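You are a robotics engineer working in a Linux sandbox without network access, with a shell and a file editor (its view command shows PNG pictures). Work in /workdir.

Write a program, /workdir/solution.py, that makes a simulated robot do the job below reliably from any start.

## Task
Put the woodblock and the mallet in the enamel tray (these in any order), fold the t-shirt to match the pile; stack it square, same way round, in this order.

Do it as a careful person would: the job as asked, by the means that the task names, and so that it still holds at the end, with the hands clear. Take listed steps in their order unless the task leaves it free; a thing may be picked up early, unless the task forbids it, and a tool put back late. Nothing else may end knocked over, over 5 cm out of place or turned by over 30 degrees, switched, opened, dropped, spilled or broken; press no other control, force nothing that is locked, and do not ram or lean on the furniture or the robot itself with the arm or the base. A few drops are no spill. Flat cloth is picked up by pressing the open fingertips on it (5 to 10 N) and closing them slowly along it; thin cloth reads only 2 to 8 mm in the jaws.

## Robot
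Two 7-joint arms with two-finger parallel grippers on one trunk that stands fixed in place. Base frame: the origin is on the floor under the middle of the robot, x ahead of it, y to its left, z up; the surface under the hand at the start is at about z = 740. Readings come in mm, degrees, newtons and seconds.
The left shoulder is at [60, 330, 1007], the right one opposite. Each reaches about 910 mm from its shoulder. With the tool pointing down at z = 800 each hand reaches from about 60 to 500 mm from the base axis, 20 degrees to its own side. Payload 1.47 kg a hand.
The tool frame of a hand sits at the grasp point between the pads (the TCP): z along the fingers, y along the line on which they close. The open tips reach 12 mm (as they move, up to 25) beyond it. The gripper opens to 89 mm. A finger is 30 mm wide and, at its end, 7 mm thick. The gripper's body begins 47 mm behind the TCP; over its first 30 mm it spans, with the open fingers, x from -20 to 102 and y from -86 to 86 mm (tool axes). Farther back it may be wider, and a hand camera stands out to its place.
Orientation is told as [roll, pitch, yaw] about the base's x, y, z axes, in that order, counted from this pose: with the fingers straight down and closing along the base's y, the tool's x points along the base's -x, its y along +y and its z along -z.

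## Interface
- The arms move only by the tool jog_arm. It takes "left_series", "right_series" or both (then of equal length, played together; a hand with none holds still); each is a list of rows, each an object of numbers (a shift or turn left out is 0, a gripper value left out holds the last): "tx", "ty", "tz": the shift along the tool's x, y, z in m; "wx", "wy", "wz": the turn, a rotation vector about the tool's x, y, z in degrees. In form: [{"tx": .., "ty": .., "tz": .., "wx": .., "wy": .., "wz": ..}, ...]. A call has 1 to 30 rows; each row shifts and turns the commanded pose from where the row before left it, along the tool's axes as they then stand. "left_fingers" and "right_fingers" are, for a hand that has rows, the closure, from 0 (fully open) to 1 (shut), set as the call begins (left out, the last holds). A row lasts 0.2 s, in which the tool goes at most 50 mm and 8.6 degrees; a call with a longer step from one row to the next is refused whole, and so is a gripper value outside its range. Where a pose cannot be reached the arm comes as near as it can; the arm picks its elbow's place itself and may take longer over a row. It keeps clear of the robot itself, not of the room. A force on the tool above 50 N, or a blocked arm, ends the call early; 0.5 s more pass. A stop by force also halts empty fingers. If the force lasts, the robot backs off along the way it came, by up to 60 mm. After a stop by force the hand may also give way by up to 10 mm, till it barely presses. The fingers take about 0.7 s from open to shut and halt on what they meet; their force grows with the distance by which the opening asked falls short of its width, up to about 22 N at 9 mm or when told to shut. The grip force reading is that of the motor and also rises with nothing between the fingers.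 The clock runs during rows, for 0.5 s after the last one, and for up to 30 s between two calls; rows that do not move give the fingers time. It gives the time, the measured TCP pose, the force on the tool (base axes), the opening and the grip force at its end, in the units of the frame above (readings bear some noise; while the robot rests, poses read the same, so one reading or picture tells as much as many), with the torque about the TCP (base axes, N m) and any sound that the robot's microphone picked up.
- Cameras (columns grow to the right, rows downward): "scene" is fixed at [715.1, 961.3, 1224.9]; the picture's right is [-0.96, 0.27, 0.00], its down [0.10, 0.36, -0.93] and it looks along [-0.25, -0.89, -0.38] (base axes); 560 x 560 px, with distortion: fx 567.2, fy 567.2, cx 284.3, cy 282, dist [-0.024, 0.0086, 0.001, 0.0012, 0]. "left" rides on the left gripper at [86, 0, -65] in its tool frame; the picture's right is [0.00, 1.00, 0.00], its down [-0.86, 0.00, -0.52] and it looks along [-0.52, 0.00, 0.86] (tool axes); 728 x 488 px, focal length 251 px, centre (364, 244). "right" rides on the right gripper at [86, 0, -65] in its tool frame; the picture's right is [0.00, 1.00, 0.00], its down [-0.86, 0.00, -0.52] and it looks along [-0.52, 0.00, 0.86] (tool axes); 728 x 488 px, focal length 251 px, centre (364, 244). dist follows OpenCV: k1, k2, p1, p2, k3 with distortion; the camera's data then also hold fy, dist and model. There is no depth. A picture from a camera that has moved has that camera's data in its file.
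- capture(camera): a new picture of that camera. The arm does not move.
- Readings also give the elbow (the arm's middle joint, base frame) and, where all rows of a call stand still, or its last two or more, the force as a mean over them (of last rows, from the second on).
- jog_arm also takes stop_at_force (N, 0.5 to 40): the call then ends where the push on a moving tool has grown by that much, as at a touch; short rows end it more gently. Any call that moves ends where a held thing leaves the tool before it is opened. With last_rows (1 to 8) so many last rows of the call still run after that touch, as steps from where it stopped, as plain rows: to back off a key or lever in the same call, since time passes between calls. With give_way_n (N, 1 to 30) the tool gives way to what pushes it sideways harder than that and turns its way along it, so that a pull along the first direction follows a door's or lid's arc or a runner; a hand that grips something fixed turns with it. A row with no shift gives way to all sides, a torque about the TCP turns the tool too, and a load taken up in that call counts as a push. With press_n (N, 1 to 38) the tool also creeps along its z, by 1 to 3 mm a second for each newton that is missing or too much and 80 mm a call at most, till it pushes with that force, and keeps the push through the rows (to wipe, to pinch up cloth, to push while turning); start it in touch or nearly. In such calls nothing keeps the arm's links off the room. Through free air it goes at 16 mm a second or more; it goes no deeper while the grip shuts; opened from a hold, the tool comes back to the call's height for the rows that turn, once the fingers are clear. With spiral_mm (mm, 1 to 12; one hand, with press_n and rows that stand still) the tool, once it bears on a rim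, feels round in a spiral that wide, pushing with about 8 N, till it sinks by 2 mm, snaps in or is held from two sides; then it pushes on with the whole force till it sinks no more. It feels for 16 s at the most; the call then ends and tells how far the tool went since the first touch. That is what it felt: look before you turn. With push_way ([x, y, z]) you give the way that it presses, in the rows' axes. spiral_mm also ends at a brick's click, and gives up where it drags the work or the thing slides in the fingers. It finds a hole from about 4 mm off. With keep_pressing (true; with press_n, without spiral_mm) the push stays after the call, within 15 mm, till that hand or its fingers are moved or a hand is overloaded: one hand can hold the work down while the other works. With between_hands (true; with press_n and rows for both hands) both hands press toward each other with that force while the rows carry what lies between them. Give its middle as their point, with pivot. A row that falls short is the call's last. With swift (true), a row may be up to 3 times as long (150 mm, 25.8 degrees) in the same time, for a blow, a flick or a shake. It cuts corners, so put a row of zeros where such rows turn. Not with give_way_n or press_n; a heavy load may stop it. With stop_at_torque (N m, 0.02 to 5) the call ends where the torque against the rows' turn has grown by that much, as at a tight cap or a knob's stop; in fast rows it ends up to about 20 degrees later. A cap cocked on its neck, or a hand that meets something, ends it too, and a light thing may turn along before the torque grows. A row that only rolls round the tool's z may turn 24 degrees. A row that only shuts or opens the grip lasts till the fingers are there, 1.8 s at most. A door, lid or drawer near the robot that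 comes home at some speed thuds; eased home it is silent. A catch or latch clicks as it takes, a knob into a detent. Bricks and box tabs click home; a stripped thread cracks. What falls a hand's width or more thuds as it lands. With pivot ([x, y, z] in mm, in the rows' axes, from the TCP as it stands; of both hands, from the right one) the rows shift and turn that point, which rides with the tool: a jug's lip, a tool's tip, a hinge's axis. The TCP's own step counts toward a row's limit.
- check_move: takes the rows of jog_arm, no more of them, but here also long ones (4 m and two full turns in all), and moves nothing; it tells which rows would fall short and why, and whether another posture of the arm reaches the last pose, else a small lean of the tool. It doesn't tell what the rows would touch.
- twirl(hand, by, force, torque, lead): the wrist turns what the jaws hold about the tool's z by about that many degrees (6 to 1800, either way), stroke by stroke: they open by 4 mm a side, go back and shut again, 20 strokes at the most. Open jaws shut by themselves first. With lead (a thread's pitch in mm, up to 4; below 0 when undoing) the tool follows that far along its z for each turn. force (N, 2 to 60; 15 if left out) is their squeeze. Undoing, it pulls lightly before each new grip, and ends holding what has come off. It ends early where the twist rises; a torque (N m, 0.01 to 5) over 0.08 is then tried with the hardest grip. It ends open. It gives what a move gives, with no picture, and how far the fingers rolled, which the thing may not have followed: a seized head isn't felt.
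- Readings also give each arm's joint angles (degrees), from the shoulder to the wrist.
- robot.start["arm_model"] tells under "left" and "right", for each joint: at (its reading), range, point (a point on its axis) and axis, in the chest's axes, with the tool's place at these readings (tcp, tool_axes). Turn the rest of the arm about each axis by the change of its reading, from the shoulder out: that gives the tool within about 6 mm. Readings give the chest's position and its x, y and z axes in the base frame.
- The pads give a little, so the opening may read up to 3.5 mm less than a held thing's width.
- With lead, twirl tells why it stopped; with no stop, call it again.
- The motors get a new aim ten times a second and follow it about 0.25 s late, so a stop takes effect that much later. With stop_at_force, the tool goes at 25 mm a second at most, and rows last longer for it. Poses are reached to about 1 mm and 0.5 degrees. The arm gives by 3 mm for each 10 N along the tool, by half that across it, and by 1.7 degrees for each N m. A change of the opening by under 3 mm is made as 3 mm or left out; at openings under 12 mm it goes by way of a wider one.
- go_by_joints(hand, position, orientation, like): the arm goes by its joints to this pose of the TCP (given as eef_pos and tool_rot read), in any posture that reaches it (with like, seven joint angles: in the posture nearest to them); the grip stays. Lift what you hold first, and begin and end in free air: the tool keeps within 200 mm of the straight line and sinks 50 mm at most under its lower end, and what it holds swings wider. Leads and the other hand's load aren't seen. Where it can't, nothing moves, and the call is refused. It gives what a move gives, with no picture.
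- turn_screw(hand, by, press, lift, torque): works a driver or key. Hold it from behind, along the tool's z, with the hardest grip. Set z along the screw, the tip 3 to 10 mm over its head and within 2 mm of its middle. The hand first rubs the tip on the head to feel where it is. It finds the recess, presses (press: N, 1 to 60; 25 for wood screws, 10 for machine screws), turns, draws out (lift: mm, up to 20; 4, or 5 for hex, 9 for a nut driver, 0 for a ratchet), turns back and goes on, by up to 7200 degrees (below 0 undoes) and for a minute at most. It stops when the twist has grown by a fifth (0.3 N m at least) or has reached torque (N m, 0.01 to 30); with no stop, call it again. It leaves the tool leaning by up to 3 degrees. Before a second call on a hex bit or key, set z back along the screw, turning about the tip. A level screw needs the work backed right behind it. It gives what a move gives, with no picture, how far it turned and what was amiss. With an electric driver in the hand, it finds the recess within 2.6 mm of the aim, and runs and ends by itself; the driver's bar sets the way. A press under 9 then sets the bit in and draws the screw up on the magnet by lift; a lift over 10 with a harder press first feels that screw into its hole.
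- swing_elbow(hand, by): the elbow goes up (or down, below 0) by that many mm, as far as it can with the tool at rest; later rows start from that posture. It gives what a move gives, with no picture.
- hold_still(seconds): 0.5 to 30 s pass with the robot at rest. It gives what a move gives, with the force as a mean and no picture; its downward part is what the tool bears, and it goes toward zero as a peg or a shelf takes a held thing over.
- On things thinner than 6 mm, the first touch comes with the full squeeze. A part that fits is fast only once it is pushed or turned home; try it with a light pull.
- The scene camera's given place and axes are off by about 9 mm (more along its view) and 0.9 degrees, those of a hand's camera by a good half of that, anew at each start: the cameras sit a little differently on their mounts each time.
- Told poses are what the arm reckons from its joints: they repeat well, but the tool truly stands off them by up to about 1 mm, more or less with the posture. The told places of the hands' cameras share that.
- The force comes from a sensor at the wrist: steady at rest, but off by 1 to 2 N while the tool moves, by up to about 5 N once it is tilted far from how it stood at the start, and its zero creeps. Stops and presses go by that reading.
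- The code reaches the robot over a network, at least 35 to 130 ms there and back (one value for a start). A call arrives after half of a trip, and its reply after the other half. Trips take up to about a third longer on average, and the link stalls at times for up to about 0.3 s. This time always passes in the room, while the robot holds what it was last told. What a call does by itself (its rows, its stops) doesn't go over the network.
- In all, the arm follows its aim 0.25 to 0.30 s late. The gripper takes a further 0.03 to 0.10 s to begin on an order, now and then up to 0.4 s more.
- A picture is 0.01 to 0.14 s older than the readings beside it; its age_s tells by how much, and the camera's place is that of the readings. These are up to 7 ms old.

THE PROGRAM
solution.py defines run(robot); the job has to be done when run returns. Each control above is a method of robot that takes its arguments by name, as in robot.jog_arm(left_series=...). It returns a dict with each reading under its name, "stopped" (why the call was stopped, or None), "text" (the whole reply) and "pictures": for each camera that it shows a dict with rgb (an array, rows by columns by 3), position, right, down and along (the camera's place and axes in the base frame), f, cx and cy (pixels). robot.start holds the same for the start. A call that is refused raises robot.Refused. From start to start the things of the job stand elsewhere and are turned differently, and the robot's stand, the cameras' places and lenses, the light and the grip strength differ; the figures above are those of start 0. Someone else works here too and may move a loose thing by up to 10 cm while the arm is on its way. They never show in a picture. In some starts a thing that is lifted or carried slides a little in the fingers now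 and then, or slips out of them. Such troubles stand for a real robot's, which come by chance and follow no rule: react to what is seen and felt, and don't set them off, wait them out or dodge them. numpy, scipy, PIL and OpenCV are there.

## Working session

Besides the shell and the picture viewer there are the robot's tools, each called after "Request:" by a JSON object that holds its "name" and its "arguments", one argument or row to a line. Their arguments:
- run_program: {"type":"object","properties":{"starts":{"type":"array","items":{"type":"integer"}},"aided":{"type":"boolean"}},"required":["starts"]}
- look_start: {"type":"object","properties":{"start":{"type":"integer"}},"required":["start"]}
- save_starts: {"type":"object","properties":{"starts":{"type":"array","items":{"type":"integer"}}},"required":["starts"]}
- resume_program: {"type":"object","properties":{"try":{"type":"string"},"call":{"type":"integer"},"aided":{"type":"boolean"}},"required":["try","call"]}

Start 0 reads:
time: 0.0
left_eef_pos: [431.2, 169.0, 1023.4]
left_tool_rot: [0.0, 0.0, 0.1]
left_wrist_force: [0.0, 0.0, 0.0]
left_moment: [0.0, 0.0, 0.0]
left_grip_width: 88.8
left_grip_force: 0.0
left_joint angles: [39.3, -14.7, -14.2, 122.4, -3.8, 71.8, -153.2]
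left_elbow: [49.0, 355.9, 1303.1]
right_eef_pos: [395.6, -240.0, 1090.4]
right_tool_rot: [0.0, 0.0, 0.1]
right_wrist_force: [0.0, 0.0, 0.0]
right_moment: [0.0, 0.0, 0.0]
right_grip_width: 88.8
right_grip_force: 0.2
right_joint angles: [76.6, -39.0, -42.2, 119.5, -25.0, 91.2, -139.2]
right_elbow: [58.8, -488.1, 1259.0]
chest position: [0.1, 0.2, 1007.1]
chest axes: [[1.0, 0.0004, 0.0], [-0.0004, 1.0, 0.0], [0.0, 0.0, 1.0]]
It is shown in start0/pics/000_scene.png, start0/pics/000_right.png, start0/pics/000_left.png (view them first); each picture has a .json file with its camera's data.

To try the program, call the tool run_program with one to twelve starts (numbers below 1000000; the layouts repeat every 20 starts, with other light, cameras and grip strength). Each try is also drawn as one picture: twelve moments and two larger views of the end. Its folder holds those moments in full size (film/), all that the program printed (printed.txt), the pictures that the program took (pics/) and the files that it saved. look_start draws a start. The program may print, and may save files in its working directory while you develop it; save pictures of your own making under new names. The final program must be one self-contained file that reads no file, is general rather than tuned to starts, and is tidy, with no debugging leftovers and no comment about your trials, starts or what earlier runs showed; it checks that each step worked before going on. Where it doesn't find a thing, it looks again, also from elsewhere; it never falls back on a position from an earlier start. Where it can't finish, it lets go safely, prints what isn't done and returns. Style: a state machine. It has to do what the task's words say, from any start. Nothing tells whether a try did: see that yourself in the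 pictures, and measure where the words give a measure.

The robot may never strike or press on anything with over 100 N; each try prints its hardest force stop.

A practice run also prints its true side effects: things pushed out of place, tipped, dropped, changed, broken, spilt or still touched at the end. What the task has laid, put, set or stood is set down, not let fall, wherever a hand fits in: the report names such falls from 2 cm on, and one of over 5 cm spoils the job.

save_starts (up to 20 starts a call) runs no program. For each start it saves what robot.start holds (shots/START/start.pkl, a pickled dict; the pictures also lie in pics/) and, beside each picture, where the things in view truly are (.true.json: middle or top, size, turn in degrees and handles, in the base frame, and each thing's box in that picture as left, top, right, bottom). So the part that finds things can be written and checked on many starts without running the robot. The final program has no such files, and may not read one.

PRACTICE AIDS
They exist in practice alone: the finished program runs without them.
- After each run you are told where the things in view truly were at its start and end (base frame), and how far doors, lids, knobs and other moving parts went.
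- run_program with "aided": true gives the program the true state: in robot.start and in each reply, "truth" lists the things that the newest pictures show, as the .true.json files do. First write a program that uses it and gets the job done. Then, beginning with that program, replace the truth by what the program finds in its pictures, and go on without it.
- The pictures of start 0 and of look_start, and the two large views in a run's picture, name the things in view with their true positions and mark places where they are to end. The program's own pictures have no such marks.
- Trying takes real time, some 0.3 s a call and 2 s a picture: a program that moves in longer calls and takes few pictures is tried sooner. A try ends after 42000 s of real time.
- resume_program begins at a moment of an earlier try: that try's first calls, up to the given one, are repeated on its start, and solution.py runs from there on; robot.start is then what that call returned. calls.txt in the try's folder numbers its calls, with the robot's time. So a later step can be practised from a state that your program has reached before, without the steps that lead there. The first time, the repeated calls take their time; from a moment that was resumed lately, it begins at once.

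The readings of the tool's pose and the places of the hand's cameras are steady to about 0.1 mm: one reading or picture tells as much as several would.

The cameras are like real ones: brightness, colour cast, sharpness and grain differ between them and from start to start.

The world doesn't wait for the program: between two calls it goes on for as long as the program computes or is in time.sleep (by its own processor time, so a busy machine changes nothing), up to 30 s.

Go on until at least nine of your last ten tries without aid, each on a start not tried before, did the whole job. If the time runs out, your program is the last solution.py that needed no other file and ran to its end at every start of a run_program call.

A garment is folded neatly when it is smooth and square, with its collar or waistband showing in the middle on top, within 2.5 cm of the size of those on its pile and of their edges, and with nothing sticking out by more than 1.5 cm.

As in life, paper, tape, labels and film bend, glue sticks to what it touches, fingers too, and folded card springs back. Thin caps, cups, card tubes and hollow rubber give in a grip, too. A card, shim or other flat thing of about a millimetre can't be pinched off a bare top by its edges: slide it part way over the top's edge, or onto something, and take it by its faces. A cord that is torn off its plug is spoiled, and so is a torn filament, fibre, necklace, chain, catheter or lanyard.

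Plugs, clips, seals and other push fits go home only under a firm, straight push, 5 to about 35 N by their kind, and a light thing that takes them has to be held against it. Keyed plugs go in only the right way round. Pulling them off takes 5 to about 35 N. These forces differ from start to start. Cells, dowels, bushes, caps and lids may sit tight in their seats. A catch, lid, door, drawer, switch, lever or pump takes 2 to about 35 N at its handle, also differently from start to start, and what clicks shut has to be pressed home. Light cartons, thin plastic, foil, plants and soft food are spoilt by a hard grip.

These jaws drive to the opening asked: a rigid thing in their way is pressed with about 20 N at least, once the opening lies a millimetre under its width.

```bash
cd /workdir; ls -laR . | head -50; cat start0/pics/*.json; nproc; free -g; python3 -c "import numpy, scipy, cv2, PIL; print(numpy.__version__, scipy.__version__, cv2.__version__, PIL.__version__)"; python3 --version
```

```text
.:
total 16
drwxr-xr-x  4 agent agent 4096 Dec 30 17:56 .
drwxr-xr-x 22 root  root  4096 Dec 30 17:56 ..
drwxr-xr-x  2 agent agent 4096 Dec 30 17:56 pics
drwxr-xr-x  3 agent agent 4096 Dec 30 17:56 start0

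./pics:
total 8
drwxr-xr-x 2 agent agent 4096 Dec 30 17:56 .
drwxr-xr-x 4 agent agent 4096 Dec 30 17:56 ..

./start0:
total 12
drwxr-xr-x 3 agent agent 4096 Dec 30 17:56 .
drwxr-xr-x 4 agent agent 4096 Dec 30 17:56 ..
drwxr-xr-x 2 agent agent 4096 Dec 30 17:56 pics

./start0/pics:
total 1452
drwxr-xr-x 2 agent agent   4096 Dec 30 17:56 .
drwxr-xr-x 3 agent agent   4096 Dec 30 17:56 ..
-rw-r--r-- 1 agent agent    193 Jan  1  1970 000_left.json
-rw-r--r-- 1 agent agent 513118 Jan  1  1970 000_left.png
-rw-r--r-- 1 agent agent    195 Jan  1  1970 000_right.json
-rw-r--r-- 1 agent agent 501424 Jan  1  1970 000_right.png
-rw-r--r-- 1 agent agent    271 Jan  1  1970 000_scene.json
-rw-r--r-- 1 agent agent 442654 Jan  1  1970 000_scene.png
{"position": [344.4, 168.6, 1087.8], "right": [-0.0007, 1.0, 0.0004], "down": [0.8555, 0.0004, 0.5178], "along": [0.5178, 0.0008, -0.8555], "f": 250.8, "cx": 364.0, "cy": 244.0, "age_s": 0.035}{"position": [309.6, -240.3, 1154.6], "right": [-0.0001, 1.0, 0.0008], "down": [0.8555, -0.0003, 0.5179], "along": [0.5179, 0.0006, -0.8555], "f": 250.8, "cx": 364.0, "cy": 244.0, "age_s": 0.031}{"position": [715.1, 961.3, 1224.9], "right": [-0.9631, 0.2693, 0.0], "down": [0.102, 0.3648, -0.9255], "along": [-0.2492, -0.8913, -0.3788], "f": 567.2, "cx": 284.3, "cy": 282.0, "fy": 567.2, "dist": [-0.024, 0.0086, 0.001, 0.0012, 0], "model": "radial", "age_s": 0.045}2
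               total        used        free      shared  buff/cache   available
Mem:               3           0           3           0           0           3
Swap:              0           0           0
2.3.5 1.16.1 4.12.0 12.3.0
Python 3.13.15
```

View /workdir/start0/pics/000_scene.png

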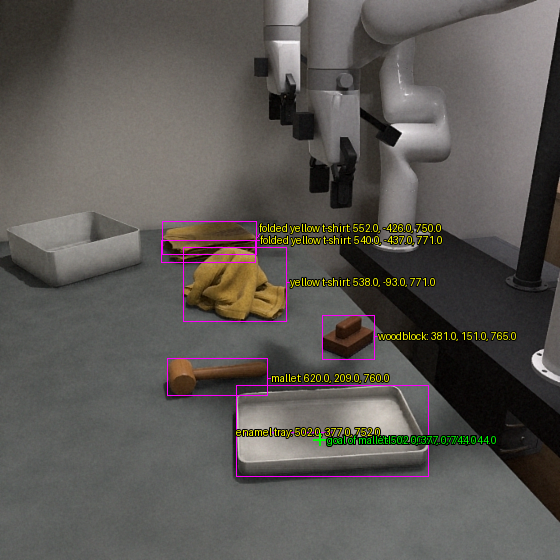

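View /workdir/start0/pics/000_right.png

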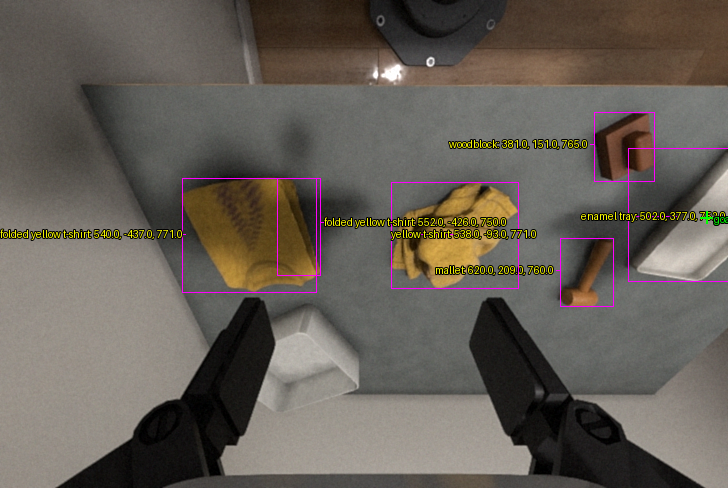

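View /workdir/start0/pics/000_left.png

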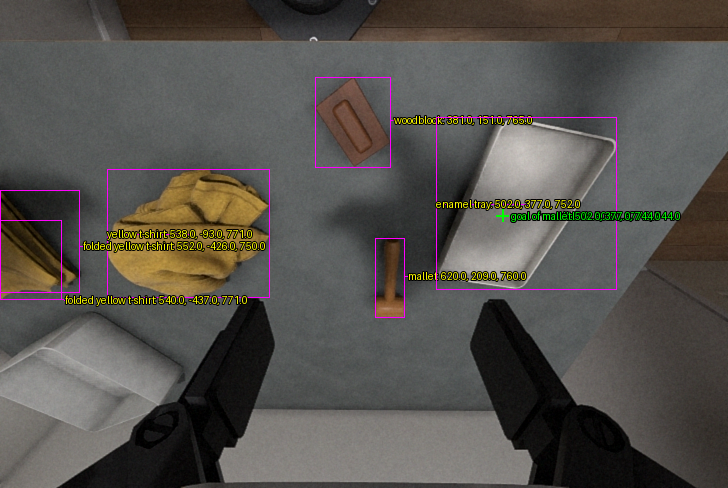

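Request:
{"name": "save_starts", "arguments": {
  "starts": [0,1,2,3,4,5,6,7,8,9,10,11,12,13,14,15,16,17,18,19]
}}

```text
shots/0: start.pkl, pics/000_scene.true.json, pics/000_right.true.json, pics/000_left.true.json
shots/1: start.pkl, pics/000_scene.true.json, pics/000_right.true.json, pics/000_left.true.json
shots/2: start.pkl, pics/000_scene.true.json, pics/000_right.true.json, pics/000_left.true.json
shots/3: start.pkl, pics/000_scene.true.json, pics/000_right.true.json, pics/000_left.true.json
shots/4: start.pkl, pics/000_scene.true.json, pics/000_right.true.json, pics/000_left.true.json
shots/5: start.pkl, pics/000_scene.true.json, pics/000_right.true.json, pics/000_left.true.json
shots/6: start.pkl, pics/000_scene.true.json, pics/000_right.true.json, pics/000_left.true.json
shots/7: start.pkl, pics/000_scene.true.json, pics/000_right.true.json, pics/000_left.true.json
shots/8: start.pkl, pics/000_scene.true.json, pics/000_right.true.json, pics/000_left.true.json
shots/9: start.pkl, pics/000_scene.true.json, pics/000_right.true.json, pics/000_left.true.json
shots/10: start.pkl, pics/000_scene.true.json, pics/000_right.true.json, pics/000_left.true.json
shots/11: start.pkl, pics/000_scene.true.json, pics/000_right.true.json, pics/000_left.true.json
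shots/12: start.pkl, pics/000_scene.true.json, pics/000_right.true.json, pics/000_left.true.json
shots/13: start.pkl, pics/000_scene.true.json, pics/000_right.true.json, pics/000_left.true.json
shots/14: start.pkl, pics/000_scene.true.json, pics/000_right.true.json, pics/000_left.true.json
shots/15: start.pkl, pics/000_scene.true.json, pics/000_right.true.json, pics/000_left.true.json
shots/16: start.pkl, pics/000_scene.true.json, pics/000_right.true.json, pics/000_left.true.json
shots/17: start.pkl, pics/000_scene.true.json, pics/000_right.true.json, pics/000_left.true.json
shots/18: start.pkl, pics/000_scene.true.json, pics/000_right.true.json, pics/000_left.true.json
shots/19: start.pkl, pics/000_scene.true.json, pics/000_right.true.json, pics/000_left.true.json
```

```bash
cd /workdir; ls -R shots/0; cat shots/0/pics/000_right.true.json; echo; python3 -c "
import pickle
s=pickle.load(open('shots/0/start.pkl','rb'))
for k,v in s.items():
    if k=='pictures':
        for c,p in v.items(): print(c,{a:(b.shape if hasattr(b,'shape') and a=='rgb' else b) for a,b in p.items()})
    else: print(k,':',v)
"
python3 - <<'E'
from PIL import Image
for cam,name in (('scene','sc'),('right','r'),('left','l')):
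    ims=[Image.open(f'/workdir/shots/{i}/pics/000_{cam}.png') for i in range(20)]
    w,h=ims[0].size
    s=0.7 if cam=='scene' else 0.66
    w2,h2=int(w*s),int(h*s)
    cols=5 if cam=='scene' else 4
    M=Image.new('RGB',(w2*cols,h2*(20//cols)))
    for i,im in enumerate(ims): M.paste(im.resize((w2,h2)),((i%cols)*w2,(i//cols)*h2))
    M.save(f'/workdir/pics/all_{name}.png')
E
```

```text
shots/0:
pics
start.pkl

shots/0/pics:
000_left.json
000_left.png
000_left.true.json
000_right.json
000_right.png
000_right.true.json
000_scene.json
000_scene.png
000_scene.true.json
{"time_s": 0.0, "things": [{"name": "woodblock", "centre": [381.0, 151.0, 765.0], "size": [54.0, 80.0, 50.0], "yaw": -57.0, "tilt": 0, "foot_top_z": [740.0, 790.0], "box": [594, 112, 654, 181]}, {"name": "tray", "top": [502.0, 377.0, 744.0], "size": [144.0, 234.0], "yaw": -100.0}, {"name": "mallet", "centre": [620.0, 209.0, 760.0], "size": [50.0, 154.0, 40.0], "yaw": -90.0, "tilt": 0, "foot_top_z": [740.0, 780.0], "box": [560, 238, 613, 306]}, {"name": "yellow t-shirt", "centre": [538.0, -93.0, 771.0], "corners": [[438.0, -47.0, 742.0], [608.0, -188.0, 747.0], [639.0, -142.0, 744.0], [487.0, 26.0, 750.0]], "top_z": 849.0, "own_corners": [[615.0, -86.0, 741.0], [543.0, -96.0, 741.0], [487.0, 8.0, 741.0], [592.0, -168.0, 741.0]], "lies_open": 0.21, "neck": [453.0, -69.0, 745.0], "box": [391, 182, 518, 288]}, {"name": "enamel tray", "centre": [502.0, 377.0, 752.0], "size": [150.0, 240.0, 25.0], "yaw": -100.0, "tilt": 0, "foot_top_z": [740.0, 765.0], "box": [628, 148, 728, 281]}, {"name": "folded yellow t-shirt", "centre": [540.0, -437.0, 771.0], "size": [189.0, 229.0, 21.0], "yaw": -81.0, "tilt": 0, "foot_top_z": [761.0, 782.0], "box": [182, 178, 316, 292]}, {"name": "folded yellow t-shirt", "centre": [552.0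, -426.0, 750.0], "size": [189.0, 229.0, 21.0], "yaw": -83.0, "tilt": 0, "foot_top_z": [738.0, 762.0], "box": [277, 178, 320, 275]}]}
stopped : None
text : time: 0.0
left_eef_pos: [431.2, 169.0, 1023.4]
left_tool_rot: [0.0, 0.0, 0.1]
left_wrist_force: [0.0, 0.0, 0.0]
left_moment: [0.0, 0.0, 0.0]
left_grip_width: 88.8
left_grip_force: 0.0
left_joint angles: [39.3, -14.7, -14.2, 122.4, -3.8, 71.8, -153.2]
left_elbow: [49.0, 355.9, 1303.1]
right_eef_pos: [395.6, -240.0, 1090.4]
right_tool_rot: [0.0, 0.0, 0.1]
right_wrist_force: [0.0, 0.0, 0.0]
right_moment: [0.0, 0.0, 0.0]
right_grip_width: 88.8
right_grip_force: 0.2
right_joint angles: [76.6, -39.0, -42.2, 119.5, -25.0, 91.2, -139.2]
right_elbow: [58.8, -488.1, 1259.0]
chest position: [0.1, 0.2, 1007.1]
chest axes: [[1.0, 0.0004, 0.0], [-0.0004, 1.0, 0.0], [0.0, 0.0, 1.0]]
time : 0.0
left_eef_pos : [431.2, 169.0, 1023.4]
left_tool_rot : [0.0, 0.0, 0.1]
left_wrist_force : [0.0, 0.0, 0.0]
left_moment : [0.0, 0.0, 0.0]
left_grip_width : 88.8
left_grip_force : 0.0
left_joint angles : [39.3, -14.7, -14.2, 122.4, -3.8, 71.8, -153.2]
left_elbow : [49.0, 355.9, 1303.1]
right_eef_pos : [395.6, -240.0, 1090.4]
right_tool_rot : [0.0, 0.0, 0.1]
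right_wrist_force : [0.0, 0.0, 0.0]
right_moment : [0.0, 0.0, 0.0]
right_grip_width : 88.8
right_grip_force : 0.2
right_joint angles : [76.6, -39.0, -42.2, 119.5, -25.0, 91.2, -139.2]
right_elbow : [58.8, -488.1, 1259.0]
chest position : [0.1, 0.2, 1007.1]
chest axes : [[1.0, 0.0004, 0.0], [-0.0004, 1.0, 0.0], [0.0, 0.0, 1.0]]
scene {'position': array([ 715.1,  961.3, 1224.9]), 'right': array([-0.9631,  0.2693,  0.    ]), 'down': array([ 0.102 ,  0.3648, -0.9255]), 'along': array([-0.2492, -0.8913, -0.3788]), 'f': 567.2, 'cx': 284.3, 'cy': 282.0, 'fy': 567.2, 'dist': array([-0.024 ,  0.0086,  0.001 ,  0.0012,  0.    ]), 'model': 'radial', 'age_s': 0.045, 'rgb': (560, 560, 3)}
right {'position': array([ 309.6, -240.3, 1154.6]), 'right': array([-1.e-04,  1.e+00,  8.e-04]), 'down': array([ 8.555e-01, -3.000e-04,  5.179e-01]), 'along': array([ 5.179e-01,  6.000e-04, -8.555e-01]), 'f': 250.8, 'cx': 364.0, 'cy': 244.0, 'age_s': 0.031, 'rgb': (488, 728, 3)}
left {'position': array([ 344.4,  168.6, 1087.8]), 'right': array([-7.e-04,  1.e+00,  4.e-04]), 'down': array([8.555e-01, 4.000e-04, 5.178e-01]), 'along': array([ 5.178e-01,  8.000e-04, -8.555e-01]), 'f': 250.8, 'cx': 364.0, 'cy': 244.0, 'age_s': 0.035, 'rgb': (488, 728, 3)}
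arm_model : {'left': {'at': [39.34, -14.67, -14.2, 122.43, -3.76, 71.81, -153.16], 'range': [[-175.0, 175.0], [-116.0, 118.0], [-175.0, 175.0], [-3.0, 181.0], [-175.0, 175.0], [-95.0, 178.0], [-175.0, 175.0]], 'point': [[60.0, 330.0, 0.0], [60.0, 330.0, 0.0], [2.6, 377.1, 283.4], [48.8, 355.8, 296.3], [363.2, 202.9, 263.1], [363.2, 202.9, 263.1], [431.2, 168.7, 166.2]], 'axis': [[0.0, 0.0, -1.0], [0.634, 0.7733, 0.0], [0.1959, -0.1606, -0.9674], [0.4311, 0.9002, -0.0621], [-0.8485, 0.4278, 0.3115], [0.4503, 0.8929, 0.0002], [-0.0008, 0.0001, 1.0]], 'slides': [False, False, False, False, False, False, False], 'tcp': [431.3, 168.7, 16.4], 'tool_axes': [[-1.0, -0.0013, -0.0007], [-0.0013, 1.0, -0.0001], [0.0008, -0.0001, -1.0]]}, 'right': {'at': [76.6, -38.99, -42.2, 119.54, -25.02, 91.25, -139.21], 'range': [[-175.0, 175.0], [-116.0, 118.0], [-175.0, 175.0], [-3.0, 181.0], [-175.0, 175.0], [-95.0, 178.0], [-175.0, 175.0]], 'point': [[60.0, -330.0, 0.0], [60.0, -330.0, 0.0], [17.3, -509.3, 227.7], [58.6, -488.1, 252.2], [337.9, -290.1, 330.1], [337.9, -290.1, 330.1], [395.5, -240.3, 233.2]], 'axis': [[0.0, 0.0, 1.0], [-0.9728, 0.2317, 0.0], [-0.1458, -0.6121, 0.7772], [-0.5997, 0.6795, 0.4226], [0.7565, 0.6537, 0.0224], [-0.6538, 0.7567, -0.0002], [0.0007, 0.0003, -1.0]], 'slides': [False, False, False, False, False, False, False], 'tcp': [395.6, -240.3, 83.4], 'tool_axes': [[-1.0, -0.0007, -0.0007], [-0.0007, 1.0, 0.0003], [0.0007, 0.0003, -1.0]]}}
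```

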